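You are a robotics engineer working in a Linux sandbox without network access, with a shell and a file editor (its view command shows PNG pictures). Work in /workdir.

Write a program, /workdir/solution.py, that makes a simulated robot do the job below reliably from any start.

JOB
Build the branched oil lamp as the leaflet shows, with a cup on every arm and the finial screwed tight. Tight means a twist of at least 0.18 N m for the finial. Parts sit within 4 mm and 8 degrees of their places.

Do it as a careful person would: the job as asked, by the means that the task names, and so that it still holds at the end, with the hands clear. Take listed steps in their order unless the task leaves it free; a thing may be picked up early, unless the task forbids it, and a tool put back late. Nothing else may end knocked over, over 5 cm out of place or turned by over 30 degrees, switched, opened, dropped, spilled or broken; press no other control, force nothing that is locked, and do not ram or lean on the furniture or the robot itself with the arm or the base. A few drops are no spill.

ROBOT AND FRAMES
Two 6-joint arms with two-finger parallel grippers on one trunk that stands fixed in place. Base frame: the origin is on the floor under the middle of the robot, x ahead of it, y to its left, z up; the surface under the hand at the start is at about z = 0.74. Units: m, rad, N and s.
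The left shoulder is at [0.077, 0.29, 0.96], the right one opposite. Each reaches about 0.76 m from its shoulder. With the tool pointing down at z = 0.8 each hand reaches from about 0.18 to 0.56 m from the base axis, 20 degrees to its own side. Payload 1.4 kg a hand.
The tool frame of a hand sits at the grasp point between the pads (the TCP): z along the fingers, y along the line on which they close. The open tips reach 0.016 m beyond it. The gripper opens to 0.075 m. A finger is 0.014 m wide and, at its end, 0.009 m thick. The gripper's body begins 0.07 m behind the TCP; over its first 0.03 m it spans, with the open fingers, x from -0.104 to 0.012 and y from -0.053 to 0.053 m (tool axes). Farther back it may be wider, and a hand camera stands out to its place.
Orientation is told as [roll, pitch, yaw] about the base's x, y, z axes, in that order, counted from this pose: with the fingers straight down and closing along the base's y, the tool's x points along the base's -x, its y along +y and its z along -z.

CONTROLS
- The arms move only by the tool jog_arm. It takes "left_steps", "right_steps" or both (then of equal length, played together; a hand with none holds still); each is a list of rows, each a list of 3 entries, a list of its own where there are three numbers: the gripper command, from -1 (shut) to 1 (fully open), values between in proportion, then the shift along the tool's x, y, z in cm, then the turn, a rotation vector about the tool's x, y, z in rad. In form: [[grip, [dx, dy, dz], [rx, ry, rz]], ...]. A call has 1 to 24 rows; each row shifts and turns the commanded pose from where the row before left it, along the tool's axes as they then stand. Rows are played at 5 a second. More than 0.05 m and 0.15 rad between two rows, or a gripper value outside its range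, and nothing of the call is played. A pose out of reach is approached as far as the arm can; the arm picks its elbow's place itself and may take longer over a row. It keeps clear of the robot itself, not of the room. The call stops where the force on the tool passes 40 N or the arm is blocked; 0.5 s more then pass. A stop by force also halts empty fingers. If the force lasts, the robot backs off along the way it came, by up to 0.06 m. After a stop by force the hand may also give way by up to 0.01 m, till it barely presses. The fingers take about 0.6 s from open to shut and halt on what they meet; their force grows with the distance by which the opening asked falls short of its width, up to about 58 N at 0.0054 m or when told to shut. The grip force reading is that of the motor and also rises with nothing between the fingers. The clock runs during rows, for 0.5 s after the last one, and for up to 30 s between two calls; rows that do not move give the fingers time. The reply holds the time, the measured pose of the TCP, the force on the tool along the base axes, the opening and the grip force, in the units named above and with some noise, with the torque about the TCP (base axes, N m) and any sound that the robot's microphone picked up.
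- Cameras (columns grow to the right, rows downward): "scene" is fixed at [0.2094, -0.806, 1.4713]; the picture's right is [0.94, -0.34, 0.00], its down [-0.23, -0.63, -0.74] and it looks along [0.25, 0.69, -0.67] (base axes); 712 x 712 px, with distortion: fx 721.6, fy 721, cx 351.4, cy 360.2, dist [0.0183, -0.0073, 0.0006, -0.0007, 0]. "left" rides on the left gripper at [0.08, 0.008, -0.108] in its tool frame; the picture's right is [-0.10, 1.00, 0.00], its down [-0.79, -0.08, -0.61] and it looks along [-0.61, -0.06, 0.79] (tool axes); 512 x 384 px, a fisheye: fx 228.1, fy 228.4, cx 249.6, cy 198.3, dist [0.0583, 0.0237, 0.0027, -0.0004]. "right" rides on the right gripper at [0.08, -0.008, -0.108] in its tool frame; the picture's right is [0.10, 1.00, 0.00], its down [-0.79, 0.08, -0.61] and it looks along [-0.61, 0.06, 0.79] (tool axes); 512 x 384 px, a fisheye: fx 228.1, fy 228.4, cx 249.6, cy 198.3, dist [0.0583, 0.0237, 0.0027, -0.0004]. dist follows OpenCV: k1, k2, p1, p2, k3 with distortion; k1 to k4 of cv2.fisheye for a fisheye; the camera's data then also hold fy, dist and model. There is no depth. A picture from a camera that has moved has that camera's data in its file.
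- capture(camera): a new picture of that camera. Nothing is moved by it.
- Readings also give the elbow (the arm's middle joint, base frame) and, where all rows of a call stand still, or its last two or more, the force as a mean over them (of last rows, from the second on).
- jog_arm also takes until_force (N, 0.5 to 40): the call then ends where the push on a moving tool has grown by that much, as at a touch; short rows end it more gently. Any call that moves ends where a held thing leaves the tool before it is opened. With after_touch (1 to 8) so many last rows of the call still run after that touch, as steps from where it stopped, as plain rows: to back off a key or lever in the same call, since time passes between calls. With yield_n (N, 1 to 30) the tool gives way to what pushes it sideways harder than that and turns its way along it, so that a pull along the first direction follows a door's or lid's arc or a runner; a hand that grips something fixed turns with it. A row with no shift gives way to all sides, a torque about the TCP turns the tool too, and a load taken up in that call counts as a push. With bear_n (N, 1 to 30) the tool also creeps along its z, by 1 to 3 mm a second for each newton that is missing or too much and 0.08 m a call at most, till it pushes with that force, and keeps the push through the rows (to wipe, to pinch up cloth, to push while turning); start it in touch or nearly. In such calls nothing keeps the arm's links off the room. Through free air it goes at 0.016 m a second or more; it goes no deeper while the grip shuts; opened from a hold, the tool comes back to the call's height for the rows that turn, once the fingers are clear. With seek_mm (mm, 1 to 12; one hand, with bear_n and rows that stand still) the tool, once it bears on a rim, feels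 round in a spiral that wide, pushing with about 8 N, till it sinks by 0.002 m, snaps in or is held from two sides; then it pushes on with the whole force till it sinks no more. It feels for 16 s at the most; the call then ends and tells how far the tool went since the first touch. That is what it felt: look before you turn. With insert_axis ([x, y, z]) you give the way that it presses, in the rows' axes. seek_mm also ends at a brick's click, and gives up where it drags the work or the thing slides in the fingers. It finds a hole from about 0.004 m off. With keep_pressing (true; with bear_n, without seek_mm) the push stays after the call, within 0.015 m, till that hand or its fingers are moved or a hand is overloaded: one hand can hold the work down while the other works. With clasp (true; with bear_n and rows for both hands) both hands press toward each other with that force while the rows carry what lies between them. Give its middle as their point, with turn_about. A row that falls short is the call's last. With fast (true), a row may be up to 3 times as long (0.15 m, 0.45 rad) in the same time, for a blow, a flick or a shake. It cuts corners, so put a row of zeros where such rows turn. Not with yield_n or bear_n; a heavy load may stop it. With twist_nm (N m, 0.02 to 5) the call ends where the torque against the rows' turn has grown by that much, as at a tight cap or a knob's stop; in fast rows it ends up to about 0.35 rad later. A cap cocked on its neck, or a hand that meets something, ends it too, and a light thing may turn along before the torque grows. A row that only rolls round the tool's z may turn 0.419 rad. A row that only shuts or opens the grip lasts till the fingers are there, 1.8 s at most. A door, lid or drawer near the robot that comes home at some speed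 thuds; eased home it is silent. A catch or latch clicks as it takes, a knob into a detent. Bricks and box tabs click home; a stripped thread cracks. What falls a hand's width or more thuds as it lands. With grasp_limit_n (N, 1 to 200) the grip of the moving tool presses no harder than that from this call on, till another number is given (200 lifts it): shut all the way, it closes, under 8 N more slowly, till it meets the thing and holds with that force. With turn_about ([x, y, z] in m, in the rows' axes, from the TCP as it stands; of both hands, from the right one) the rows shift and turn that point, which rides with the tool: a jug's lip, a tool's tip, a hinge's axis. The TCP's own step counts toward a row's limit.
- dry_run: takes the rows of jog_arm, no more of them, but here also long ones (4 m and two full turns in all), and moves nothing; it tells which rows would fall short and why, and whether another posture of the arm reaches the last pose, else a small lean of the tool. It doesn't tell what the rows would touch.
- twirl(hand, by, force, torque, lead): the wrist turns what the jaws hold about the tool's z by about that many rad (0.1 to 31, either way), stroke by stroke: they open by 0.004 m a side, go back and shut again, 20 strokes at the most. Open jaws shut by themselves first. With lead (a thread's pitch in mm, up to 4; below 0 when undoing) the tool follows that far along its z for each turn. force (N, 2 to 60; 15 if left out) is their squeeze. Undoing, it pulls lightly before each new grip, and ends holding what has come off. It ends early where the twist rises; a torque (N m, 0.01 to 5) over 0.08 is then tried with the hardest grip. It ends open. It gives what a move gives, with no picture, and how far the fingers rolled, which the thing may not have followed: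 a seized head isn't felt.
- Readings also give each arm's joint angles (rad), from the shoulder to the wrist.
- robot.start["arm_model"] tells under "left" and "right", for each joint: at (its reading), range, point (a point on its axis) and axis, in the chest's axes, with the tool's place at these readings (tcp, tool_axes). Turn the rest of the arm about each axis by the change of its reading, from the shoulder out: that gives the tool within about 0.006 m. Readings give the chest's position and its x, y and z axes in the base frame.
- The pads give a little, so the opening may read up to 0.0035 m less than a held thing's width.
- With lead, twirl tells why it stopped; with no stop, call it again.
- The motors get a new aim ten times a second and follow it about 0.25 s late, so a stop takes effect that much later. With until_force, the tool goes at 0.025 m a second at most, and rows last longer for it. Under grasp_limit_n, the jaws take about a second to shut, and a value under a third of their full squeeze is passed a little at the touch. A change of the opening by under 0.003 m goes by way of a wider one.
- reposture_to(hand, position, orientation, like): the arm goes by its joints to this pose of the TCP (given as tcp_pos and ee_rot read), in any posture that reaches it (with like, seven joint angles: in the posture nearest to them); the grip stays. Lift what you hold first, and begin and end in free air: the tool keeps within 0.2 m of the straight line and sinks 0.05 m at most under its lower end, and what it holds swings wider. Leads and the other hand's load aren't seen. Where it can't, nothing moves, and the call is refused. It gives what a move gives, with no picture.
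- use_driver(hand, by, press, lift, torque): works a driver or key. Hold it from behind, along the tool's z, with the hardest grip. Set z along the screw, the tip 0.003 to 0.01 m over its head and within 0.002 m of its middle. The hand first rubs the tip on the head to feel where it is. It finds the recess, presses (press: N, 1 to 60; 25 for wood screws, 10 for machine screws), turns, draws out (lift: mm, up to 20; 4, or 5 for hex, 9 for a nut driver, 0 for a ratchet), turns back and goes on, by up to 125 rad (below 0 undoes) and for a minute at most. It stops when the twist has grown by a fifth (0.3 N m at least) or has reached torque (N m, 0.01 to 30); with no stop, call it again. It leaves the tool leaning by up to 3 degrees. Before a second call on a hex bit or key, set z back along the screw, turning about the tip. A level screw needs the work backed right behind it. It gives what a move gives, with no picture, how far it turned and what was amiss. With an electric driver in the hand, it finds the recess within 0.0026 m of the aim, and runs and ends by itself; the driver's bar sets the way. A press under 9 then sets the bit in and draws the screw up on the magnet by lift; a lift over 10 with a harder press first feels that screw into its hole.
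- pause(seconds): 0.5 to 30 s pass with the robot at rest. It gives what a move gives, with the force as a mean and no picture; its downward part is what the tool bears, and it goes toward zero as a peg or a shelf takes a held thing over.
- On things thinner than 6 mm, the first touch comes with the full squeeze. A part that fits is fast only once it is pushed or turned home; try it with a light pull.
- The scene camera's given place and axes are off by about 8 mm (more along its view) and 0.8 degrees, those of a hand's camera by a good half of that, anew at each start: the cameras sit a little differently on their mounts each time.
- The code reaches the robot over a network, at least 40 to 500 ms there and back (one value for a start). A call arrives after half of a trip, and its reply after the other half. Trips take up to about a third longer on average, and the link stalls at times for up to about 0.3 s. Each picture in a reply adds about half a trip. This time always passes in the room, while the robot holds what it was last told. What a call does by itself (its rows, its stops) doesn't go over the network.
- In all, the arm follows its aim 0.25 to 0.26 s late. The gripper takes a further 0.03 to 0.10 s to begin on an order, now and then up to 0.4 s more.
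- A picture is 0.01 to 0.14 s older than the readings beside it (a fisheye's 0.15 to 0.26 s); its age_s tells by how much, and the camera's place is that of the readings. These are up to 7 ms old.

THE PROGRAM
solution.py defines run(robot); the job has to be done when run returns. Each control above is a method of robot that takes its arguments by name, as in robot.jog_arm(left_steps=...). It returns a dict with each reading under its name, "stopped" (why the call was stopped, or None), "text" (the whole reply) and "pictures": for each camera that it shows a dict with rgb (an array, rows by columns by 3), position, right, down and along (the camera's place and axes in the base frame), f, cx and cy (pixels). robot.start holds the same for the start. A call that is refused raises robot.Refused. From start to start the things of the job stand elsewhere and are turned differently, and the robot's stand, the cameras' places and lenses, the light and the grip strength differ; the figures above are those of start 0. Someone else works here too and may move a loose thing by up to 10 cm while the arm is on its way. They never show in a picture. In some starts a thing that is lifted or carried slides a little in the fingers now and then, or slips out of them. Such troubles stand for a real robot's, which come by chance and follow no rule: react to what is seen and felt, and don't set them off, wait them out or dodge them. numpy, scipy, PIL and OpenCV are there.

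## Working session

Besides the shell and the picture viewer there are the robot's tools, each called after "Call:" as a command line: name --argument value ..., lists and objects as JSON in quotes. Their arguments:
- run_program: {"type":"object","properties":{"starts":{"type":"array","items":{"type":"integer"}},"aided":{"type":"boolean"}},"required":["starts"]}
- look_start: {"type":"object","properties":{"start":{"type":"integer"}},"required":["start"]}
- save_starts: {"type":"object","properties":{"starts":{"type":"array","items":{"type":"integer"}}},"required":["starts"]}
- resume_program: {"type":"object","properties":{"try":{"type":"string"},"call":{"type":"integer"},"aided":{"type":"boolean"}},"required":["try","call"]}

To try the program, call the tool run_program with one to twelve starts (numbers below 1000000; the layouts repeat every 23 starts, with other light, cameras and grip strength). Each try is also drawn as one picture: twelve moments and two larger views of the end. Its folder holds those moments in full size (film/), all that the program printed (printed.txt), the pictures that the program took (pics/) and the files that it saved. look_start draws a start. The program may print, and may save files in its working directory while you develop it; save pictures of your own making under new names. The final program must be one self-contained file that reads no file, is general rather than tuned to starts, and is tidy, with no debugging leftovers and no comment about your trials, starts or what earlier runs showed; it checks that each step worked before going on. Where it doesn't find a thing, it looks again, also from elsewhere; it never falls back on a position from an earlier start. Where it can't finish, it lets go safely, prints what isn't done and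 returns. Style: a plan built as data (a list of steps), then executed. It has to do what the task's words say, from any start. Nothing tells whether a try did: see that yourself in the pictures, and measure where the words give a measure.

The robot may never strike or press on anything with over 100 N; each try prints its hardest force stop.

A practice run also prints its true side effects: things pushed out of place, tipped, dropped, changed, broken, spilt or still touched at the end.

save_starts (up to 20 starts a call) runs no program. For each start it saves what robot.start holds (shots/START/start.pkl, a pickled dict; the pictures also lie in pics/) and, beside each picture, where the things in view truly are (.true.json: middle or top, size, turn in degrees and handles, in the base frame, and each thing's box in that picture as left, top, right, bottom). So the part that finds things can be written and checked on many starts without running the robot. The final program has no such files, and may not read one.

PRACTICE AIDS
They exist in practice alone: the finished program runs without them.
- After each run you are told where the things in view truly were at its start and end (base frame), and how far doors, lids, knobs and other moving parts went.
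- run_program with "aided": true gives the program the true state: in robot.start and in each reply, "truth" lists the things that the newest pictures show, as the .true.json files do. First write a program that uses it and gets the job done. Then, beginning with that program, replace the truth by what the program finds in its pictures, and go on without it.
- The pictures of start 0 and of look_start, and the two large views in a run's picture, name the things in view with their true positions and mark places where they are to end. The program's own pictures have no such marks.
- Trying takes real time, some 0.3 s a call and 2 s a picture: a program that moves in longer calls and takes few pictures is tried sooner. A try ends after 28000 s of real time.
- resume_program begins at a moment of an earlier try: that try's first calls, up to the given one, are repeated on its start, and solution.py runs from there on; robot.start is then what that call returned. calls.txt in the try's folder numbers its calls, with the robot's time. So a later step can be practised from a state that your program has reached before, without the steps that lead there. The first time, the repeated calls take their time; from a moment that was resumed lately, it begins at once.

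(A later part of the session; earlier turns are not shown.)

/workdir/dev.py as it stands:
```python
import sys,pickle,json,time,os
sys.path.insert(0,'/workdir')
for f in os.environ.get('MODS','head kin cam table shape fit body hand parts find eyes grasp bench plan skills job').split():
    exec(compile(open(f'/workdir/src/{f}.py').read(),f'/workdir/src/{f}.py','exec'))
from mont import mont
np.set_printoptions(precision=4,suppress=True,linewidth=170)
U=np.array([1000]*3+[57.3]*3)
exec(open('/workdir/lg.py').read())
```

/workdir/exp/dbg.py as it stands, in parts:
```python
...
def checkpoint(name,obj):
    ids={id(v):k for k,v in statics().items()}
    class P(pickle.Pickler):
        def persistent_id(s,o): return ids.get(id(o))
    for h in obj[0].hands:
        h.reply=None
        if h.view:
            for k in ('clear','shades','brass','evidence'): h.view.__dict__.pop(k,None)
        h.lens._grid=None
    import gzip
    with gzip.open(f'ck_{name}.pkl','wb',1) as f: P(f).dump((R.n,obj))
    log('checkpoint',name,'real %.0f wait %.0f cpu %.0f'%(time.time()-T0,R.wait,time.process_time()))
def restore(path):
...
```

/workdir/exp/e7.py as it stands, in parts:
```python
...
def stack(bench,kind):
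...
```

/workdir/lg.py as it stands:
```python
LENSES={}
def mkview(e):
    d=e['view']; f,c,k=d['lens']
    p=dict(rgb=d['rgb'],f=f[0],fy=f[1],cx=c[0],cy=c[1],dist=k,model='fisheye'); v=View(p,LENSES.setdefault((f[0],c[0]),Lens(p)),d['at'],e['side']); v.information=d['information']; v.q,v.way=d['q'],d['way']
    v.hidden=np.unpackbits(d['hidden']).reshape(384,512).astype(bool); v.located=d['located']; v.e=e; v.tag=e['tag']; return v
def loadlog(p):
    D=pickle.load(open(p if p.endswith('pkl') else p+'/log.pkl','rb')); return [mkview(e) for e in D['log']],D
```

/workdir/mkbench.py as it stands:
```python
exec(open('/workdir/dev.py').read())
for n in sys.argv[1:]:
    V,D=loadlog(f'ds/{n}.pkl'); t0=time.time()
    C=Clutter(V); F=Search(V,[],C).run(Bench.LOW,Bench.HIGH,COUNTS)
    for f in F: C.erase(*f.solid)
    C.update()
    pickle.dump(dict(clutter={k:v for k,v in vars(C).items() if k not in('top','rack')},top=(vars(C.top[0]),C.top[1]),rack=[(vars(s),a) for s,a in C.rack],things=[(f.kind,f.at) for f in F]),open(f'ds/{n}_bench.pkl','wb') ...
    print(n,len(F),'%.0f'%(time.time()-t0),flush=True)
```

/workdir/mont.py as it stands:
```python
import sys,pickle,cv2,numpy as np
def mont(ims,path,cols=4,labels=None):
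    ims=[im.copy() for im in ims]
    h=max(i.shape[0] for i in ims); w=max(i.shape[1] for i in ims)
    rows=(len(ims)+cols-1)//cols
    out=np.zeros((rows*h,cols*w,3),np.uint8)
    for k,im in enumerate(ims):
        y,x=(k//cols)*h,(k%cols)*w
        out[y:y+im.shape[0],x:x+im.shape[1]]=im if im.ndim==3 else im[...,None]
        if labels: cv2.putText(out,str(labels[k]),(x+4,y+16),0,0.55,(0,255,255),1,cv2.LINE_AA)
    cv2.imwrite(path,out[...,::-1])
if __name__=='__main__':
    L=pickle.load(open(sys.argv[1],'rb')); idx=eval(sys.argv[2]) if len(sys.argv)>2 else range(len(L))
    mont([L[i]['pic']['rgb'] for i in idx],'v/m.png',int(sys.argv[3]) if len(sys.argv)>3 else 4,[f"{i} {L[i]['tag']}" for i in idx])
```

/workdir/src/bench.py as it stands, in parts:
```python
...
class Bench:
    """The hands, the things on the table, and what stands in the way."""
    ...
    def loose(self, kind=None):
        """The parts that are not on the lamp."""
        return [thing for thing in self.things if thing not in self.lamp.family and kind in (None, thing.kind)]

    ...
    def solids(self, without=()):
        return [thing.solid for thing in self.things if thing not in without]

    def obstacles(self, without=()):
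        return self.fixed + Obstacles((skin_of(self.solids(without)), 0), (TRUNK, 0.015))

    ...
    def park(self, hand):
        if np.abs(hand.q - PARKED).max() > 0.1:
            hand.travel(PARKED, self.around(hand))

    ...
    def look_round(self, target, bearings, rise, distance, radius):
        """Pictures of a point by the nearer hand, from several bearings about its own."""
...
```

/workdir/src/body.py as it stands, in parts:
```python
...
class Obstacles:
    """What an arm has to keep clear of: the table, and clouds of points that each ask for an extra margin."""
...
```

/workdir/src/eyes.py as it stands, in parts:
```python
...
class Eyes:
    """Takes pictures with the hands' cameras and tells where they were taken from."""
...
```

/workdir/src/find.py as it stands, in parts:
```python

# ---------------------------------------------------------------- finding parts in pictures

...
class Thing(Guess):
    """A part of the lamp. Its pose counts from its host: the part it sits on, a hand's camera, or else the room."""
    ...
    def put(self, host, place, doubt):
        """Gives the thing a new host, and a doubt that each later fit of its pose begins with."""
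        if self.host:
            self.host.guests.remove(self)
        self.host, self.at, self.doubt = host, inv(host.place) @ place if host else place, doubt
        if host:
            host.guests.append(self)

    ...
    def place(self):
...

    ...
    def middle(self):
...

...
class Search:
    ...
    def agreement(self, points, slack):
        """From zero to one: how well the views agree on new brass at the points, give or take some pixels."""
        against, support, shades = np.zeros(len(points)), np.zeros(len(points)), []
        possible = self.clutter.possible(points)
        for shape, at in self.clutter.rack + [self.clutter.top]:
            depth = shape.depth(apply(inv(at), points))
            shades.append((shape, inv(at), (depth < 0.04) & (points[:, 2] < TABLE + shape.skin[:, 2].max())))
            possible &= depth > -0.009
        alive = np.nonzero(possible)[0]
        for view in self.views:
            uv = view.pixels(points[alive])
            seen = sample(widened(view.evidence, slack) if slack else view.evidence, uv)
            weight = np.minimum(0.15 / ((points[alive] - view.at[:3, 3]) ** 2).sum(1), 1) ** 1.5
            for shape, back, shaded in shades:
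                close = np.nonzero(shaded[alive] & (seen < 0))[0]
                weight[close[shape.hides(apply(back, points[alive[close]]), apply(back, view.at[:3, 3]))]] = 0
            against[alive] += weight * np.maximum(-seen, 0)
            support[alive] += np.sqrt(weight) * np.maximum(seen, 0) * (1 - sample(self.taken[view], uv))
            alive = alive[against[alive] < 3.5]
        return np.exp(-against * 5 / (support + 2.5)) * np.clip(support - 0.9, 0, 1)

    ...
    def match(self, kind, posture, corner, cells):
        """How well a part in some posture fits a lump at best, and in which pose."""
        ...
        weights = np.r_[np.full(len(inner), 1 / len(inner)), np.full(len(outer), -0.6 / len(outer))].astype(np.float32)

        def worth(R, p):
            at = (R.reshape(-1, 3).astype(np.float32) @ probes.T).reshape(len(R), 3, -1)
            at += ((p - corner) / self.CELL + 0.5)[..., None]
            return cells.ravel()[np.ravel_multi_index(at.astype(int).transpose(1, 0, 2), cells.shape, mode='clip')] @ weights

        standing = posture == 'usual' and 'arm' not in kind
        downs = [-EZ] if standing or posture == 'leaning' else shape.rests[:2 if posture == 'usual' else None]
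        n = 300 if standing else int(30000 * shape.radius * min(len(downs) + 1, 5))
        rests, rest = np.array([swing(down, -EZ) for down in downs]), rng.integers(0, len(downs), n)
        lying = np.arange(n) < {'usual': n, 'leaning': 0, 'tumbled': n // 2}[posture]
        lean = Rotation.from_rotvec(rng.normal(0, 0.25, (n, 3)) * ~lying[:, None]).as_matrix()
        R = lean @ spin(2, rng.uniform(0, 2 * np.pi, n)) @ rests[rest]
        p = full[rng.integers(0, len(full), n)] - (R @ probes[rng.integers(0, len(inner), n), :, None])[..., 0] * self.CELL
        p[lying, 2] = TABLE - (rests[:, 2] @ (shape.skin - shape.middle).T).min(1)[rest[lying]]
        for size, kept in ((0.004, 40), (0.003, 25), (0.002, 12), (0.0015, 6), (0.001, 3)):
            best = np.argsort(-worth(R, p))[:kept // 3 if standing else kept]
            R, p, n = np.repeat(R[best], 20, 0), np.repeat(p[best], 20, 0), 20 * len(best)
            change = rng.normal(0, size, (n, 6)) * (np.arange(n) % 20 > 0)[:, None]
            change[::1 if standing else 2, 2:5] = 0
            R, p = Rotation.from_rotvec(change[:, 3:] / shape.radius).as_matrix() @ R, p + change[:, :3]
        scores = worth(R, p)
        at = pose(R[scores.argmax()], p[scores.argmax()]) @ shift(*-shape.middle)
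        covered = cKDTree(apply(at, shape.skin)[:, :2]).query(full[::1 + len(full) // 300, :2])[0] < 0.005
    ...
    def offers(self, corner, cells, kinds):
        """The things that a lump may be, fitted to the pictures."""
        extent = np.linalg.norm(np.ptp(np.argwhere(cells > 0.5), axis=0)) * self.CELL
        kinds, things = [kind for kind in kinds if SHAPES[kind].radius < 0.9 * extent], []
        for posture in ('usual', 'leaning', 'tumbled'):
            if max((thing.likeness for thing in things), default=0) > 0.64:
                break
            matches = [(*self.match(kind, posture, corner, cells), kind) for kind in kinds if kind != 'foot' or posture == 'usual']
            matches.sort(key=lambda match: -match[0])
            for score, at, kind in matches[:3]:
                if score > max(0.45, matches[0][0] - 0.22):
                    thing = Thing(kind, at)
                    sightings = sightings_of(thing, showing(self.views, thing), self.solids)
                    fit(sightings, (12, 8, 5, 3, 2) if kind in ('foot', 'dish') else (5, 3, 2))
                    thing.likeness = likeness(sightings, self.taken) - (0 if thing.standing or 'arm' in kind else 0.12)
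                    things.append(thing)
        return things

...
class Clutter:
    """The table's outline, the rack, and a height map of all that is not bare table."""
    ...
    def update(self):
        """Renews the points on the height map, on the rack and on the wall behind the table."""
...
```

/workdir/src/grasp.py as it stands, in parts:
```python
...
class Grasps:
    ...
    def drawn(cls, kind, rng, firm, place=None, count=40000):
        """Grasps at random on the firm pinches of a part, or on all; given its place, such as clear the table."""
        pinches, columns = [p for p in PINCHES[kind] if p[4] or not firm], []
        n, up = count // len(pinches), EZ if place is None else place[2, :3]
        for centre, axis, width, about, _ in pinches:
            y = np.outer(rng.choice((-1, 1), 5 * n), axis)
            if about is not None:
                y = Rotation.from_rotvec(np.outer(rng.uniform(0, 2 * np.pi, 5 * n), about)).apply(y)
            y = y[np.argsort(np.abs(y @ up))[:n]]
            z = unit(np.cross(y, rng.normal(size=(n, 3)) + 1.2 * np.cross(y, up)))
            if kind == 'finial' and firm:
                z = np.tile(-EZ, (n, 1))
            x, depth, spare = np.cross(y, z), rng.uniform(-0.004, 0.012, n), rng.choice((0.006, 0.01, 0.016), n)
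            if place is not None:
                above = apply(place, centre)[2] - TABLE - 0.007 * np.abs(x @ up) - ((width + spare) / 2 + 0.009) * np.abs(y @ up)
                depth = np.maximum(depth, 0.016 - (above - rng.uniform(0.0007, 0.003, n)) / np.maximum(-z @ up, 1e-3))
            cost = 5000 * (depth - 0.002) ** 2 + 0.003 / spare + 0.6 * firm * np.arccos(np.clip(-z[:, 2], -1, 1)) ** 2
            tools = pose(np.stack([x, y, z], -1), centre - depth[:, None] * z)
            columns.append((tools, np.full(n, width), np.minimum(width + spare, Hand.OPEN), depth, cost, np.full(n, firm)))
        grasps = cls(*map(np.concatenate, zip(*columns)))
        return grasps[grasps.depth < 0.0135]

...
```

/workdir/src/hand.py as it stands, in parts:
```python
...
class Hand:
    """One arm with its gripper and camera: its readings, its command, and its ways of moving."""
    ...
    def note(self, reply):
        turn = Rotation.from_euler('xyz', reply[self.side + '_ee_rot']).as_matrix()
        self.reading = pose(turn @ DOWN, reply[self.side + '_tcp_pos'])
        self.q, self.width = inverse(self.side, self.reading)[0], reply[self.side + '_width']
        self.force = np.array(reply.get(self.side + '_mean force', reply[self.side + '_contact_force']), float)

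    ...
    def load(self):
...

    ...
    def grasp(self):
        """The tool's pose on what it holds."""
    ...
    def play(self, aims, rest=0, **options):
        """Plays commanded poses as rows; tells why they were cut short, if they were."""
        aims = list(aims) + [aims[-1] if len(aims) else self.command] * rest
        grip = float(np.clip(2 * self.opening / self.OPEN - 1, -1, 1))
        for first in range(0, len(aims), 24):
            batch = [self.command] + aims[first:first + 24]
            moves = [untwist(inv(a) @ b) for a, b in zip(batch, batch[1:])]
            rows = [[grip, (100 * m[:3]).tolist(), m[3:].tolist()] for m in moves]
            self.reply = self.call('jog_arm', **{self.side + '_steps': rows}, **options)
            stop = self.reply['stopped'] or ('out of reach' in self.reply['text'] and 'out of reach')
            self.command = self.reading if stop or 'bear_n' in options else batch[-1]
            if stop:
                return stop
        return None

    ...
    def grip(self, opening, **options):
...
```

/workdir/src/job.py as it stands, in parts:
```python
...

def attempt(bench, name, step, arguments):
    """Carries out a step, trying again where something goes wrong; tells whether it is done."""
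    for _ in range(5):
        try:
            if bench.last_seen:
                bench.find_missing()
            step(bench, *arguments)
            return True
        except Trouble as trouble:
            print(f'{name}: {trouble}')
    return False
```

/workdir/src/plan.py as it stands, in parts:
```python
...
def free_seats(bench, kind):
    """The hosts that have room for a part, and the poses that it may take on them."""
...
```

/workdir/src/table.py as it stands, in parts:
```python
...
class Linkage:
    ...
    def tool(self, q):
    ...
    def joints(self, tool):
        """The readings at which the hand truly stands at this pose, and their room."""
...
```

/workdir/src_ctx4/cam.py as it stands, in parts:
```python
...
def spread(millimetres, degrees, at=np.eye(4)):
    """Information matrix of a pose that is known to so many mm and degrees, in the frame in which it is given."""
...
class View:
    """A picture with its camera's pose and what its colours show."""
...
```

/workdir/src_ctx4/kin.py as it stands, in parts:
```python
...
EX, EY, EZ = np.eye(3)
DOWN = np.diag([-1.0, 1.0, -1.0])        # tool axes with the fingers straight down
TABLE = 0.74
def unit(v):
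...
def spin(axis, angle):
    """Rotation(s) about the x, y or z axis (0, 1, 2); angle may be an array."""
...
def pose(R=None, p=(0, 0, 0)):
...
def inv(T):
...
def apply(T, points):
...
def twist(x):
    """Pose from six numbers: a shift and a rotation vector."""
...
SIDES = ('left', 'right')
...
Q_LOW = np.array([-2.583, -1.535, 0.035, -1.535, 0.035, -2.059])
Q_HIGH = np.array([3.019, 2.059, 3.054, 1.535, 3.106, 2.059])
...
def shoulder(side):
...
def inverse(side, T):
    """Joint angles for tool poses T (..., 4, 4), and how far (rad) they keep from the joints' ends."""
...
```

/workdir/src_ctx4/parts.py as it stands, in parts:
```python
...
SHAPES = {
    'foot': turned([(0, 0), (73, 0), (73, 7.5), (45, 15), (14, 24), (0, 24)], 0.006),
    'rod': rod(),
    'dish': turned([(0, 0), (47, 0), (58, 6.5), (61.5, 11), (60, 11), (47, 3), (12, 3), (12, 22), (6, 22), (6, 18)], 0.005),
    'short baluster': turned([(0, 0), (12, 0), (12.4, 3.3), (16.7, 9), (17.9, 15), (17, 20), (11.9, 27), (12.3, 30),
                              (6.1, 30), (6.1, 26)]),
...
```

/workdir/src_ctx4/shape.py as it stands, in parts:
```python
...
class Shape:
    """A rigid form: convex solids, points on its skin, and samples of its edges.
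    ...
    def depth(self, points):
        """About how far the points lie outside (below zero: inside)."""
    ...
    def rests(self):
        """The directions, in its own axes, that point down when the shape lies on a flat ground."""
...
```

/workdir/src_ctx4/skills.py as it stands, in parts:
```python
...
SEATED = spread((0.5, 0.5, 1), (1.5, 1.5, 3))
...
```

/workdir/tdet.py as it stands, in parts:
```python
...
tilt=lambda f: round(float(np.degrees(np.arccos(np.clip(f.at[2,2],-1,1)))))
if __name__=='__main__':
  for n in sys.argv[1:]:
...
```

View /workdir/v/m.png

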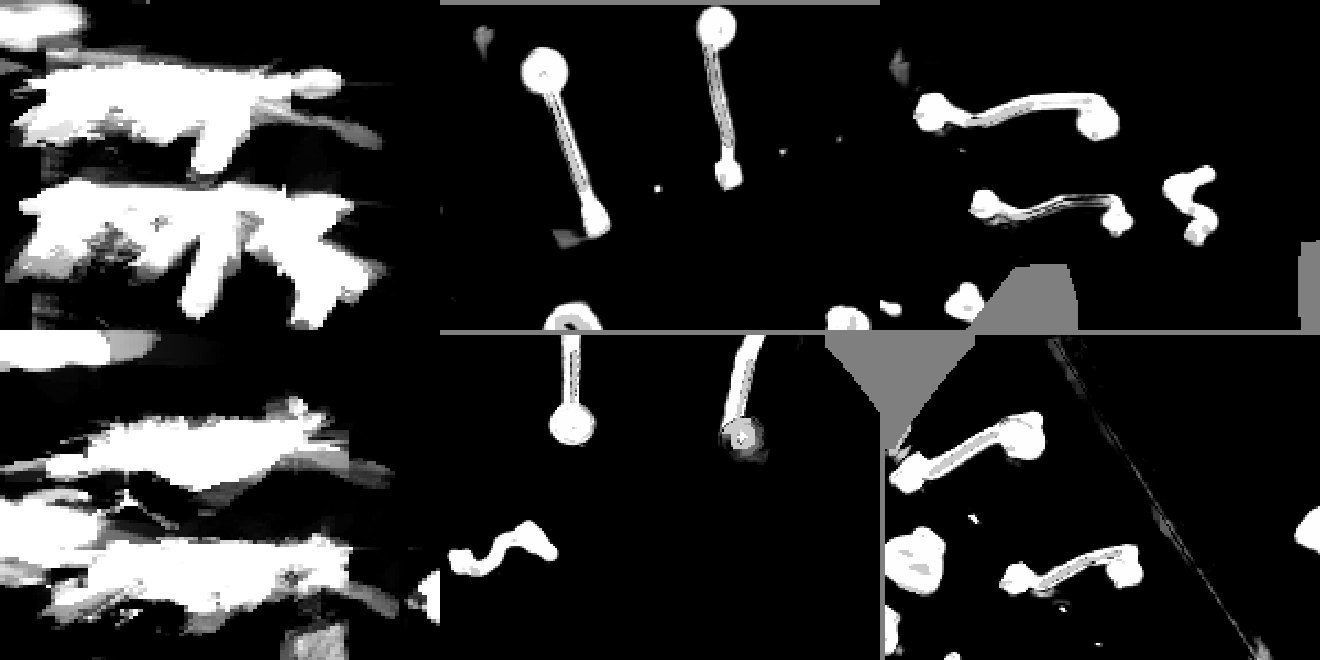

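```bash
cd /workdir; export OMP_NUM_THREADS=1; python3 - <<'E'
import re
s=open('src/find.py').read()
s=s.replace("close = np.nonzero(shaded[alive] & (seen < 0))[0]","close = np.nonzero(shaded[alive])[0]")
s=s.replace("possible &= depth > -0.009","possible &= depth > -0.004")
s=s.replace("""        downs = [-EZ] if standing or posture == 'leaning' else shape.rests[:2 if posture == 'usual' else None]
""","""        downs = [-EZ] if standing or posture in ('racked', 'leaning') else shape.rests[:2 if posture == 'usual' else None]
""")
s=s.replace("""{'usual': n, 'leaning': 0, 'tumbled': n // 2}[posture]""","""{'leaning': 0, 'tumbled': n // 2}.get(posture, n)""")
s=s.replace("""        for size, kept in ((0.004, 40)""","""        p[:, 2] += (posture == 'racked') * (Clutter.RACK_HEIGHT - 0.0145)
        for size, kept in ((0.004, 40)""")
s=s.replace("""        for posture in ('usual', 'leaning', 'tumbled'):
            if max((thing.likeness for thing in things), default=0) > 0.64:
                break
            matches = [(*self.match(kind, posture, corner, cells), kind) for kind in kinds if kind != 'foot' or posture == 'usual']
""","""        full = corner + np.argwhere(cells > 0.5) * self.CELL
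        racked = any((shape.depth(apply(inv(at), full - 0.01 * EZ)) < 0).sum() > 40 for shape, at in self.clutter.rack)
        for posture in ('racked', 'usual', 'leaning', 'tumbled')[not racked:]:
            if max((thing.likeness for thing in things), default=0) > 0.64:
                break
            matches = [(*self.match(kind, posture, corner, cells), kind) for kind in kinds
                       if posture == 'usual' or kind != 'foot' and (posture != 'racked' or 'arm' in kind)]
""")
s=s.replace("""        extent = np.linalg.norm(np.ptp(np.argwhere(cells > 0.5), axis=0)) * self.CELL
        kinds, things = [kind for kind in kinds if SHAPES[kind].radius < 0.9 * extent], []
        full = corner + np.argwhere(cells > 0.5) * self.CELL
""","""        full, things = corner + np.argwhere(cells > 0.5) * self.CELL, []
        kinds = [kind for kind in kinds if SHAPES[kind].radius < 0.9 * np.linalg.norm(np.ptp(full, axis=0))]
""")
open('src/find.py','w').write(s)
E
(python3 t13.py 36 39 42 > v/a.txt 2>&1 & python3 t13.py 35 45 27 > v/b.txt 2>&1; wait); cat v/a.txt v/b.txt
```

```text
36 long arm [0.39  0.39  0.768] old 0.62 tilt 8 new long arm 0.65 1 
36 long arm [0.471 0.385 0.768] old 0.57 tilt 3 new long arm 0.59 1 
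36 long arm [0.654 0.094 0.748] old 0.76 tilt 80 new long arm 0.74 0 
36 long arm [0.325 0.144 0.748] old 0.71 tilt 84 new long arm 0.72 0 
36 short arm [0.509 0.472 0.747] old 0.64 tilt 82 new short arm 0.66 0 
39 short arm [0.403 0.326 0.747] old 0.81 tilt 79 new short arm 0.79 0 
39 long arm [0.473 0.249 0.769] old 0.75 tilt 5 new long arm 0.75 0 
39 long arm [0.384 0.076 0.747] old 0.84 tilt 83 new long arm 0.84 0 
39 short arm [0.624 0.01  0.748] old 0.82 tilt 82 new short arm 0.82 0 
39 long arm [ 0.323 -0.202  0.748] old 0.81 tilt 81 new long arm 0.81 0 
39 long arm [0.653 0.276 0.747] old 0.79 tilt 81 new long arm 0.78 0 
42 long arm [0.334 0.154 0.748] old 0.74 tilt 88 new long arm 0.75 0 
42 long arm [0.565 0.335 0.767] old 0.66 tilt 3 new long arm 0.66 0 
42 long arm [0.258 0.017 0.748] old 0.78 tilt 81 new long arm 0.79 0 
42 long arm [ 0.449 -0.028  0.748] old 0.74 tilt 86 new long arm 0.74 0 
42 short arm [0.551 0.157 0.747] old 0.69 tilt 80 new short arm 0.68 0 
42 short arm [0.621 0.18  0.747] old 0.68 tilt 77 new short arm 0.67 0 
35 short arm [0.52  0.042 0.748] old 0.74 tilt 80 new short arm 0.74 0 
35 long arm [0.393 0.277 0.769] old 0.71 tilt 3 new long arm 0.71 0 
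35 long arm [0.312 0.276 0.769] old 0.65 tilt 6 new long arm 0.69 1 
35 short arm [0.428 0.425 0.748] old 0.79 tilt 83 new short arm 0.78 0 
35 long arm [0.56  0.255 0.748] old 0.67 tilt 86 new long arm 0.74 0 
35 long arm [0.6   0.211 0.748] old 0.73 tilt 80 new long arm 0.66 0 
45 long arm [0.466 0.093 0.748] old 0.77 tilt 90 new long arm 0.77 0 
45 short arm [0.248 0.375 0.747] old 0.66 tilt 84 new short arm 0.66 0 
45 long arm [0.208 0.191 0.75 ] old 0.54 tilt 83 new long arm 0.55 0 
45 long arm [0.371 0.25  0.769] old 0.52 tilt 4 new long arm 0.53 0 
45 short arm [0.499 0.113 0.748] old 0.74 tilt 76 new short arm 0.72 0 
45 long arm [0.489 0.199 0.748] old 0.61 tilt 79 new long arm 0.61 0 
Traceback (most recent call last):
  File "/workdir/t13.py", line 5, in <module>
    for kind,at,l,_ in pickle.load(open(f'ds/{n}_found.pkl','rb')):
        ^^^^^^^^^^^
ValueError: too many values to unpack (expected 4)
```

```bash
cd /workdir; export OMP_NUM_THREADS=1; (python3 mkbench.py 35 36 39 42 45 37 38 40 41 43 44 > v/b.txt 2>&1 &) ; (python3 mkbench.py $(seq 23 34) > v/a.txt 2>&1 &) ; cat > mock.py <<'E'
exec(open('/workdir/dev.py').read())
import traceback, builtins
os.makedirs('runs/mock',exist_ok=True)
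class Mock:
    class Refused(Exception): pass
    def __init__(s):
        s.start=pickle.load(open('/workdir/shots/0/start.pkl','rb')); s.r=dict(s.start); s.calls=s.pics=s.rows=0; s.block={k:0 for k in SIDES}; s.bench=None
        s.T={k:pose(Rotation.from_euler('xyz',s.r[k+'_ee_rot']).as_matrix()@DOWN,s.r[k+'_tcp_pos']) for k in SIDES}
    def jog_arm(s,**k):
        s.calls+=1; text=''
        for side in SIDES:
            Q=[]
            for g,d,r in k.get(side+'_steps',[]):
                assert np.linalg.norm(d)<=5 and np.linalg.norm(r)<=(0.419 if abs(r[0])+abs(r[1])+np.abs(d).sum()<1e-9 else 0.15),(d,r)
                T=s.T[side]@twist(np.r_[np.array(d)/100,r]); s.rows+=1
                q,room=inverse(side,T)
                if min((q-Q_LOW).min(),(Q_HIGH-q).min())<-0.01 or room<-0.3: text='out of reach'; log('   MOCK out of reach',side,np.degrees(q).round()); break
                s.T[side]=T; w=0.0375*(g+1); Q.append(q)
                if w>s.block[side]: s.block[side]=0
                s.r[side+'_width']=max(w,s.block[side])
            s.r[side+'_tcp_pos']=s.T[side][:3,3]; s.r[side+'_ee_rot']=Rotation.from_matrix(s.T[side][:3,:3]@DOWN).as_euler('xyz')
        return dict(s.r,stopped=None,text=text)
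    def twirl(s,**k): s.calls+=1; s.block[k['hand']]=0; s.r[k['hand']+'_width']+=0.008; return dict(s.r,stopped='the twist rose',text='tight')
def log(*a): builtins.print('%d'%M.calls,*a,file=LOGF,flush=True)
print=log
class S:
    support,count=0.9,100
def look(self,hand):
    M.pics+=1; v=View(M.start['pictures'][hand.side],hand.lens,hand.place,hand.side); v.q=hand.q; hand.view=v; return v
Eyes.look=look
Bench.confirm=lambda self,t,v:True
Bench.refit=lambda self,things,views,*a:{t:[S] for t in things}
Bench.gone=lambda self,v:[]
def align_lamp(self):
    v=self.look_round(apply(self.lamp.at,0.16*EZ),(-0.6,0,0.6),0.4,0.11,0.03)
    if len(v)<3: log('   WARN align views',len(v))
Bench.align_lamp=align_lamp
def unshape(d): s=Shape(); s.__dict__.update(d); return s
def survey(self):
    B=pickle.load(open(f'ds/{N}_bench.pkl','rb')); C=self.clutter=Clutter.__new__(Clutter); C.__dict__.update(B['clutter'])
    C.top=(unshape(B['top'][0]),B['top'][1]); C.rack=[(unshape(s),a) for s,a in B['rack']]
    for h in self.hands: self.park(h)
    for k,at in B['things']:
        t=Thing(k,at)
        if k=='foot': self.lamp=t; t.at=pose(spin(2,N*1.0),np.r_[at[:2,3],TABLE]); Thing('rod',t.at).put(t,t.at,spread(0.2,0.1))
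        self.things+=t.family
    self.fixed=Obstacles((C.points,0.002)); self.eyes.map=True; self.align_lamp()
Bench.survey=survey
_take=take_hold
def take_hold(hand,thing,grasp,*a):
    M.block[hand.side]=float(grasp.width); _take(hand,thing,grasp,*a)
def traced(name):
    f=globals()[name]
    def g(*a,**k):
        t=time.process_time(); c=M.calls; r=f(*a,**k)
        d=[x.side if isinstance(x,Hand) else '%s%s'%(x.kind,x.middle[:2].round(2)) if isinstance(x,Thing) else x.hand.side+' pivot %.2f drop %.3f'%(x.pivot,x.drop) if isinstance(x,Mount) else '' for x in a]
        log('  ',name,*[x for x in d if x],'cpu %.1f'%(time.process_time()-t),len(r) if isinstance(r,list) else '' if r is None else bool(r)); STAT[name]=STAT.get(name,0)+1; return r
    globals()[name]=g
for name in os.environ.get('TR','pick put_down slide hand_over seat plan_direct best_pass plan_stagings plan_slides').split(): traced(name)
_watch=Bench.watch
def watch(self,hand,*a,**k):
    r=_watch(self,hand,*a,**k)
    if not r: log('   WARN no viewpoint',hand.side,a[0].round(3)); STAT['noview']=STAT.get('noview',0)+1
    return r
Bench.watch=watch
_follow=Hand.follow
def follow(self,tools,*a,**k):
    if BENCH.lamp and len(tools):
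        q=self.joints(np.array(tools))[0]; near=[t for t in BENCH.things if np.linalg.norm(t.middle-self.tool[:3,3])<0.0 or t.host is self]
        r=BENCH.obstacles([x for t in near for x in t.family]+(self.other.guests)).room(self.solids(q))
        if r.min()<-0.001: log('   WARN glide room %.1f'%(r.min()*1e3),self.side,traceback.extract_stack()[-3].name,traceback.extract_stack()[-4].name); STAT['tight']=STAT.get('tight',0)+1
    return _follow(self,tools,*a,**k)
Hand.follow=follow
if __name__=='__main__':
  for N in map(int,sys.argv[1:]):
    LOGF=open(f'runs/mock/{N}.txt','w'); M=Mock(); STAT={}; t0=time.process_time(); BENCH=Bench(M); done='all'
    try:
        for name,step,args in PLAN:
            log(name)
            if not attempt(BENCH,name,step,args): done='FAIL '+name; break
    except Exception: log(traceback.format_exc()); done='EXC '+name
    builtins.print(N,done,'calls',M.calls,'rows',M.rows,'pics',M.pics,'cpu %.0f'%(time.process_time()-t0),{k:v for k,v in STAT.items() if not k.startswith(('plan','best','seat'))},flush=True)
E
sleep 45; python3 mock.py 26; cat runs/mock/26.txt | head -120
```

```text
26 FAIL mount long arm 4 calls 178 rows 2235 pics 70 cpu 34 {'slide': 1, 'pick': 7, 'hand_over': 3, 'put_down': 1, 'noview': 1}
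0 find the parts
8 place the foot
8    plan_slides left cpu 1.0 88
8    plan_slides right cpu 0.9 44
23    slide right cpu 0.6 
23 mount the dish
23    plan_direct left dish[ 0.58 -0.31] cpu 0.5 0
23    plan_direct right dish[ 0.58 -0.31] cpu 1.6 93
30    pick right dish[ 0.58 -0.31] cpu 0.2 
30    plan_direct right dish[ 0.58 -0.31] cpu 0.4 76
32   off [-0.0224 -0.0013 25.0063 -0.0003  0.0035 -0.    ]
33   off [-0.0224 -0.0013  4.0052 -0.0003  0.0037 -0.    ]
41   end [-0.0133  0.0051 -1.009   0.0011  0.0029  0.0004]
43   seated True [-0.  0.  0.  0.  0.  0.]
43    seat right pivot -0.86 drop 0.000 cpu 0.3 
43 mount the short baluster
43    plan_direct left short baluster[ 0.58 -0.19] cpu 0.3 0
43    plan_direct right short baluster[ 0.58 -0.19] cpu 0.8 77
50    pick right short baluster[ 0.58 -0.19] cpu 0.3 
50    plan_direct right short baluster[ 0.58 -0.19] cpu 0.5 97
52   off [ 0.0173  0.0018 24.9991  0.0003 -0.003   0.    ]
53   off [ 0.0174  0.0018  3.9982  0.0003 -0.0032  0.    ]
61   end [ 0.015  -0.0018 -1.0077 -0.0004 -0.0035  0.0001]
63   seated True [-0.  0.  0.  0. -0.  0.]
63    seat right pivot -0.46 drop 0.000 cpu 0.3 
63 mount the cross hub
63    plan_direct left cross hub[ 0.46 -0.58] cpu 0.4 0
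63    plan_direct right cross hub[ 0.46 -0.58] cpu 0.7 61
70    pick right cross hub[ 0.47 -0.58] cpu 0.1 
70    plan_direct right cross hub[ 0.47 -0.58] cpu 0.3 125
73   off [-0.0043  0.0596 25.007   0.0131  0.0008 -0.    ]
74   off [-0.0043  0.0597  4.006   0.0133  0.0008 -0.    ]
78   end [-0.0045  0.0628  8.3087  0.0145  0.0009 -0.    ]
80   seated True [-0. -0.  0.  0.  0.  0.]
80    seat right pivot -0.00 drop 0.009 cpu 0.2 
80 mount long arm 1
80    plan_direct left long arm[ 0.66 -0.02] cpu 0.0 0
80    plan_direct right long arm[ 0.66 -0.02] cpu 0.0 0
80    best_pass long arm[ 0.66 -0.02] cpu 0.1 
80    plan_direct left long arm[0.36 0.22] cpu 0.0 0
80    plan_direct right long arm[0.36 0.22] cpu 0.0 0
80    best_pass long arm[0.36 0.22] cpu 1.8 
80    plan_direct left long arm[0.63 0.12] cpu 0.0 0
80    plan_direct right long arm[0.63 0.12] cpu 0.0 0
80    best_pass long arm[0.63 0.12] cpu 1.4 True
87    pick left long arm[0.64 0.12] cpu 0.1 
87    plan_direct left long arm[0.64 0.12] cpu 0.0 0
87    best_pass long arm[0.64 0.12] cpu 1.0 True
101    hand_over left cpu 0.3 
101    plan_direct right long arm[ 0.5  -0.08] cpu 0.2 50
105   off [-0.0228 -0.0597 25.0066 -0.0127  0.0048  0.    ]
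106   off [-0.023  -0.0603  4.0057 -0.0129  0.0048  0.    ]
108   end [-0.0233 -0.061  -1.9952 -0.0131  0.0049  0.    ]
110   seated True [ 0.  0.  0. -0.  0. -0.]
110    seat right pivot -0.00 drop 0.000 cpu 1.3 
110 mount long arm 2
110    plan_direct left long arm[ 0.66 -0.02] cpu 0.0 0
110    plan_direct right long arm[ 0.66 -0.02] cpu 0.0 0
110    best_pass long arm[ 0.66 -0.02] cpu 0.1 
110    plan_direct left long arm[0.36 0.22] cpu 0.0 0
110    plan_direct right long arm[0.36 0.22] cpu 0.0 0
110    best_pass long arm[0.36 0.22] cpu 1.3 
110    plan_direct left long arm[0.43 0.28] cpu 0.2 0
110    plan_direct right long arm[0.43 0.28] cpu 0.2 0
110    best_pass long arm[0.43 0.28] cpu 1.8 True
117    pick left long arm[0.43 0.28] cpu 0.1 
117    plan_direct left long arm[0.43 0.28] cpu 0.0 0
117    best_pass long arm[0.43 0.28] cpu 1.0 
117    plan_stagings left long arm[0.43 0.28] cpu 0.1 0
117 mount long arm 2: there is no room to put the long arm down
117    plan_direct left long arm[0.43 0.28] cpu 0.0 0
117    best_pass long arm[0.43 0.28] cpu 1.0 True
130    hand_over left cpu 0.4 
130    plan_direct right long arm[0.51 0.19] cpu 0.2 50
134   off [-0.0017  0.0537 25.0012  0.0115  0.0002 -0.    ]
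135   off [-0.0018  0.0543  4.0004  0.0117  0.0002 -0.    ]
137   end [-0.0018  0.055  -2.0003  0.0119  0.0002 -0.    ]
139   seated True [-0. -0.  0.  0.  0.  0.]
139    seat right pivot -0.00 drop 0.000 cpu 1.8 
139 mount long arm 3
139    plan_direct left long arm[ 0.66 -0.02] cpu 0.0 0
139    plan_direct right long arm[ 0.66 -0.02] cpu 0.0 0
139    best_pass long arm[ 0.66 -0.02] cpu 0.1 
139    plan_direct left long arm[0.36 0.22] cpu 0.0 0
139    plan_direct right long arm[0.36 0.22] cpu 0.0 0
139    best_pass long arm[0.36 0.22] cpu 1.4 
139    plan_stagings left long arm[ 0.66 -0.02] cpu 0.1 0
139    plan_stagings right long arm[ 0.66 -0.02] cpu 0.1 0
139    plan_stagings left long arm[0.36 0.22] cpu 0.4 38
139    plan_stagings right long arm[0.36 0.22] cpu 0.0 0
146    pick left long arm[0.36 0.22] cpu 0.1 
146    plan_stagings left long arm[0.36 0.22] cpu 0.2 46
152    put_down left cpu 0.1 
152    plan_direct left long arm[0.43 0.14] cpu 0.0 0
152    plan_direct right long arm[0.43 0.14] cpu 0.0 0
152    best_pass long arm[0.43 0.14] cpu 1.4 True
159    pick left long arm[0.43 0.14] cpu 0.1 
159    plan_direct left long arm[0.43 0.14] cpu 0.0 0
159    best_pass long arm[0.43 0.14] cpu 0.9 True
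171    hand_over left cpu 0.4 
171    plan_direct right long arm[0.36 0.14] cpu 0.2 50
173    WARN no viewpoint left [ 0.376 -0.1    0.84 ]
173   off [-0.0688  0.0106 25.016   0.0022  0.0145 -0.    ]
174   off [-0.0694  0.0107  4.0149  0.0023  0.0148 -0.    ]
176   end [-0.0701  0.0108 -1.9861  0.0023  0.015  -0.    ]
178   seated True [ 0. -0.  0. -0.  0.  0.]
178    seat right pivot -0.00 drop 0.000 cpu 1.8 
178 mount long arm 4
178    plan_direct left long arm[ 0.66 -0.02] cpu 0.0 0
178    plan_direct right long arm[ 0.66 -0.02] cpu 0.0 0
178    best_pass long arm[ 0.66 -0.02] cpu 0.1 
178    plan_stagings left long arm[ 0.66 -0.02] cpu 0.1 0
178    plan_stagings right long arm[ 0.66 -0.02] cpu 0.1 0
178 mount long arm 4: no long arm can be taken
178    plan_direct left long arm[ 0.66 -0.02] cpu 0.0 0
178    plan_direct right long arm[ 0.66 -0.02] cpu 0.0 0
178    best_pass long arm[ 0.66 -0.02] cpu 0.1 
178    plan_stagings left long arm[ 0.66 -0.02] cpu 0.1 0
178    plan_stagings right long arm[ 0.66 -0.02] cpu 0.1 0
178 mount long arm 4: no long arm can be taken
```

```bash
cd /workdir; export OMP_NUM_THREADS=1; sleep 420; cat v/a.txt v/b.txt | tr '\n' ';'
```

```text
23 20 21;24 20 20;25 20 24;26 20 27;27 20 19;28 20 19;29 20 18;30 20 19;31 20 21;32 20 21;33 20 20;34 20 20;35 20 26;36 19 28;39 20 37;42 19 22;45 20 26;37 20 20;38 20 23;40 20 23;41 20 23;43 20 22;44 20 20;
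```

```bash
cd /workdir; export OMP_NUM_THREADS=1; python3 -c "
import pickle,collections,numpy as np
for n in (36,42):
    F=pickle.load(open(f'ds/{n}_found.pkl','rb')); B=pickle.load(open(f'ds/{n}_bench.pkl','rb'))['things']
    print(n,[(k,a[:3,3].round(3)) for k,a in B if 'arm' in k],collections.Counter(k for k,_ in B))
"; cat > t15.py <<'E'
exec(open('/workdir/dev.py').read())
for n in range(23,46):
    B=pickle.load(open(f'ds/{n}_bench.pkl','rb')); out=[]
    for k,at in B['things']:
        m=apply(at,SHAPES[k].middle); d=[np.linalg.norm((m-shoulder(s))[:2]) for s in SIDES]; s=SIDES[np.argmin(d)]
        if min(d)>0.6:
            r=unit((m-shoulder(s))*(1,1,0)); out.append('%s %s%.2f'%(k,s[0],min(d))+(' a%.0f t%.0f'%(np.degrees(np.arccos(abs(unit(at[:3,0]*(1,1,0))@r))),np.degrees(np.arccos(at[2,2]))) if 'arm' in k else ''))
    print(n,out)
q=np.random.default_rng(0)
for tilt in (20,30,40,45,50,55,60,65,70):
  row=[]
  for roll in (0,45,90):
    d=np.arange(0.4,0.9,0.005); T=pose(spin(1,-np.radians(tilt))@spin(2,np.radians(roll))@DOWN,shoulder('left')*(1,1,0)+np.c_[d,0*d,0*d+0.755]); row.append(d[inverse('left',T)[1]>0.08].max().round(3))
  print(tilt,row)
E
python3 t15.py
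```

```text
36 [('long arm', array([0.69 , 0.12 , 0.747])), ('long arm', array([0.336, 0.187, 0.746])), ('short arm', array([0.483, 0.467, 0.745])), ('long arm', array([0.388, 0.345, 0.762])), ('long arm', array([0.468, 0.341, 0.763]))] Counter({'cup': 6, 'long arm': 4, 'straight hub': 1, 'short baluster': 1, 'cross hub': 1, 'tall baluster': 1, 'bowl': 1, 'dish': 1, 'finial': 1, 'short arm': 1, 'foot': 1})
42 [('long arm', array([ 0.27 , -0.026,  0.746])), ('long arm', array([0.356, 0.115, 0.747])), ('long arm', array([0.433, 0.014, 0.746])), ('short arm', array([0.525, 0.149, 0.745])), ('long arm', array([0.609, 0.329, 0.758])), ('short arm', array([0.617, 0.206, 0.746]))] Counter({'cup': 6, 'long arm': 4, 'short arm': 2, 'cross hub': 1, 'short baluster': 1, 'tall baluster': 1, 'straight hub': 1, 'finial': 1, 'bowl': 1, 'dish': 1})
23 ['cup r0.62', 'cup l0.65', 'cup l0.63', 'dish r0.64', 'long arm l0.62 a76 t80', 'long arm l0.62 a39 t84']
24 ['long arm l0.63 a64 t87']
25 []
26 ['cup r0.62', 'cup l0.61', 'long arm r0.66 a28 t92', 'long arm l0.60 a79 t81']
27 ['cross hub r0.68', 'cup l0.65', 'dish r0.66']
28 ['tall baluster r0.62', 'cup l0.61', 'long arm l0.60 a66 t83']
29 ['cup l0.63', 'dish r0.62', 'long arm r0.60 a8 t88', 'short arm l0.60 a76 t78']
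30 ['cross hub r0.64', 'cup r0.60', 'short arm l0.61 a10 t83']
31 []
32 ['dish r0.67', 'long arm l0.64 a40 t89', 'long arm l0.63 a7 t54']
33 ['dish r0.66']
34 ['cup l0.61', 'bowl r0.62', 'short arm l0.61 a54 t12', 'dish r0.61', 'long arm l0.64 a24 t93']
35 []
36 ['short baluster r0.64', 'cup l0.62', 'long arm l0.63 a66 t83', 'bowl r0.70']
37 ['cup l0.63', 'cup r0.60', 'long arm l0.60 a76 t83', 'long arm r0.61 a74 t91']
38 ['dish r0.61']
39 ['straight hub r0.61', 'cup r0.62', 'cup r0.63', 'short arm l0.63 a52 t83', 'bowl r0.68']
40 ['bowl r0.62', 'long arm l0.65 a70 t78']
41 ['cup r0.67', 'bowl r0.69', 'short arm l0.63 a69 t81', 'long arm l0.61 a68 t79']
42 ['bowl r0.61']
43 ['cup l0.60', 'dish r0.65', 'long arm l0.65 a73 t77']
44 ['cup l0.63', 'finial r0.64', 'short arm l0.60 a1 t80', 'dish r0.61']
45 []
20 [np.float64(0.565), np.float64(0.575), np.float64(0.605)]
30 [np.float64(0.605), np.float64(0.615), np.float64(0.645)]
40 [np.float64(0.645), np.float64(0.655), np.float64(0.675)]
45 [np.float64(0.665), np.float64(0.67), np.float64(0.69)]
50 [np.float64(0.68), np.float64(0.685), np.float64(0.705)]
55 [np.float64(0.695), np.float64(0.7), np.float64(0.715)]
60 [np.float64(0.71), np.float64(0.715), np.float64(0.725)]
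65 [np.float64(0.72), np.float64(0.725), np.float64(0.73)]
70 [np.float64(0.73), np.float64(0.73), np.float64(0.735)]
```

```bash
cd /workdir; export OMP_NUM_THREADS=1; python3 - <<'E'
s=open('src/grasp.py').read()
old=s[s.index("            if place is not None:\n                above"):s.index("            columns.append")]
new='''            aside = np.zeros(n) if firm else 0.004 * (x @ up) * rng.random(n) ** 0.5
            if place is not None:
                above = apply(place, centre)[2] - TABLE + aside * (x @ up) - 0.007 * np.abs(x @ up)
                above -= ((width + spare) / 2 + 0.009) * np.abs(y @ up) + rng.uniform(0.0007, 0.003, n)
                depth = np.maximum(depth, 0.016 - above / np.maximum(-z @ up, 1e-3))
            cost = 5000 * (depth - 0.002) ** 2 + 0.003 / spare + 0.6 * firm * np.arccos(np.clip(-z[:, 2], -1, 1)) ** 2
            tools = pose(np.stack([x, y, z], -1), centre - depth[:, None] * z + aside[:, None] * x)
'''
s=s.replace(old,new); open('src/grasp.py','w').write(s)
s=open('mock.py').read()
s=s.replace("""            if not attempt(BENCH,name,step,args): done='FAIL '+name; break
""","""            if name.startswith('mount') and not BENCH.loose(args[0]): continue
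            if not attempt(BENCH,name,step,args):
                done=done.replace('all','FAIL')+' ['+name+']'
                if not name.startswith('mount'): break
                t=([h.load for h in BENCH.hands if h.load] or BENCH.loose(args[0]))[0]; done+=str(t.middle[:2].round(2))+('held' if t.host else ''); host,s=free_seats(BENCH,t.kind)[0]; t.put(host,host.place@s,SEATED)
                for h in BENCH.hands: h.grip(0.075)
""")
s=s.replace("Bench.survey=survey","Bench.survey=survey\nBench.search=lambda *a:0")
s=s.replace("    for k,at in B['things']:","    if not any(k=='foot' for k,_ in B['things']): B['things']+=[(k,a) for k,a,*_ in pickle.load(open(f'ds/{N}_found.pkl','rb')) if k=='foot']\n    for k,at in B['things']:")
open('mock.py','w').write(s)
s=open('src/job.py').read(); s=s.replace("for _ in range(5):\n        try","for _ in range(TRIES):\n        try").replace("def attempt(","TRIES = 5\n\n\ndef attempt("); open('src/job.py','w').write(s)
E
sed -i 's/^print=log/print=log; TRIES=2/' mock.py
cat > mockall.sh <<'E'
#!/bin/bash
cd /workdir; export OMP_NUM_THREADS=1; echo ${@:-$(seq 23 45)} | xargs -n1 -P2 python3 mock.py > v/mock.txt 2>&1; sort v/mock.txt
E
chmod +x mockall.sh; ./mockall.sh 23 24 25 26 27 28 29 30
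```

```text
Still running in the background as job /tmp/bash_jobs.1000/2e4158a573dc (pid 5260).
```

```bash
cd /workdir; cat v/mock.txt; tail -n 5 runs/mock/2[3-9].txt | head -60
```

```text
24 FAIL [mount short arm 2][0.61 0.3 ] [mount the bowl][ 0.58 -0.53] [mount the finial][ 0.43 -0.45] calls 536 rows 6044 pics 218 cpu 80 {'pick': 35, 'put_down': 19, 'slide': 1, 'hand_over': 3, 'noview': 4}
23 FAIL [mount the finial][ 0.45 -0.33] calls 619 rows 7206 pics 255 cpu 94 {'pick': 39, 'put_down': 21, 'slide': 1, 'hand_over': 5, 'noview': 3}
25 FAIL [mount long arm 1][0.29 0.07]held [mount long arm 2][0.59 0.2 ] [mount long arm 3][0.31 0.41] [mount long arm 4][0.21 0.22] [mount cup 1][ 0.51 -0.11] [mount cup 2][0.44 0.13] [mount cup 3][ 0.5  -0.19] [mount cup 4][0.6  0.33] [mount the tFAIL baluster][ 0.58 -0.12] [mount the straight hub][ 0.28 -0.54] [mount short arm 1][0.6  0.05] [mount short arm 2][0.52 0.06] [mount cup 5][0.45 0.05] [mount cup 6][0.28 0.14] [mount the bowl][ 0.42 -0.51] [mount the finial][ 0.24 -0.17] calls 138 rows 1079 pics 27 cpu 174 {'pick': 4}
26 FAIL [mount long arm 2][0.2  0.53]held [mount long arm 4][ 0.66 -0.02] [mount short arm 2][0.53 0.2 ] [mount the finial][ 0.45 -0.3 ] calls 639 rows 7205 pics 260 cpu 196 {'slide': 1, 'pick': 43, 'put_down': 27, 'hand_over': 3, 'tight': 1, 'noview': 1}
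28 FAIL [mount the finial][ 0.35 -0.46] calls 631 rows 7263 pics 262 cpu 138 {'pick': 40, 'put_down': 22, 'slide': 1, 'hand_over': 6, 'noview': 4}
27 FAIL [mount cup 6][0.67 0.06] [mount the finial][ 0.46 -0.29] calls 739 rows 8265 pics 304 cpu 193 {'pick': 49, 'put_down': 32, 'slide': 1, 'hand_over': 5, 'noview': 3}
29 FAIL [mount cup 6][0.66 0.11] [mount the finial][ 0.45 -0.36] calls 621 rows 7107 pics 258 cpu 140 {'pick': 38, 'put_down': 21, 'slide': 1, 'hand_over': 6, 'noview': 1}
==> runs/mock/23.txt <==
606    plan_stagings right finial[ 0.45 -0.33] cpu 0.4 50
612    pick right finial[ 0.45 -0.33] cpu 0.1 
612    plan_stagings right finial[ 0.45 -0.33] cpu 0.2 50
617    put_down right cpu 0.1 
617 mount the finial: the finial does not get to its seat

==> runs/mock/24.txt <==
523    plan_stagings right finial[ 0.43 -0.45] cpu 0.4 50
529    pick right finial[ 0.43 -0.45] cpu 0.1 
529    plan_stagings right finial[ 0.43 -0.45] cpu 0.1 50
534    put_down right cpu 0.1 
534 mount the finial: the finial does not get to its seat

==> runs/mock/25.txt <==
136    plan_direct left finial[ 0.24 -0.17] cpu 0.2 0
136    plan_direct right finial[ 0.24 -0.17] cpu 0.3 0
136    plan_stagings left finial[ 0.24 -0.17] cpu 1.9 0
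136    plan_stagings right finial[ 0.24 -0.17] cpu 2.5 0
136 mount the finial: no finial can be taken

==> runs/mock/26.txt <==
626    plan_stagings right finial[ 0.45 -0.3 ] cpu 0.5 50
632    pick right finial[ 0.46 -0.3 ] cpu 0.1 
632    plan_stagings right finial[ 0.46 -0.3 ] cpu 0.2 50
637    put_down right cpu 0.1 
637 mount the finial: the finial does not get to its seat

==> runs/mock/27.txt <==
726    plan_stagings right finial[ 0.45 -0.29] cpu 0.6 45
732    pick right finial[ 0.45 -0.29] cpu 0.2 
732    plan_stagings right finial[ 0.45 -0.29] cpu 0.3 50
737    put_down right cpu 0.1 
737 mount the finial: the finial does not get to its seat

==> runs/mock/28.txt <==
617    plan_stagings right finial[ 0.35 -0.47] cpu 0.5 50
623    pick right finial[ 0.35 -0.47] cpu 0.1 
623    plan_stagings right finial[ 0.35 -0.47] cpu 0.2 50
629    put_down right cpu 0.1 
629 mount the finial: the finial does not get to its seat

==> runs/mock/29.txt <==
608    plan_stagings right finial[ 0.45 -0.35] cpu 0.5 50
614    pick right finial[ 0.45 -0.35] cpu 0.1 
614    plan_stagings right finial[ 0.45 -0.35] cpu 0.2 50
619    put_down right cpu 0.1 
619 mount the finial: the finial does not get to its seat
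```

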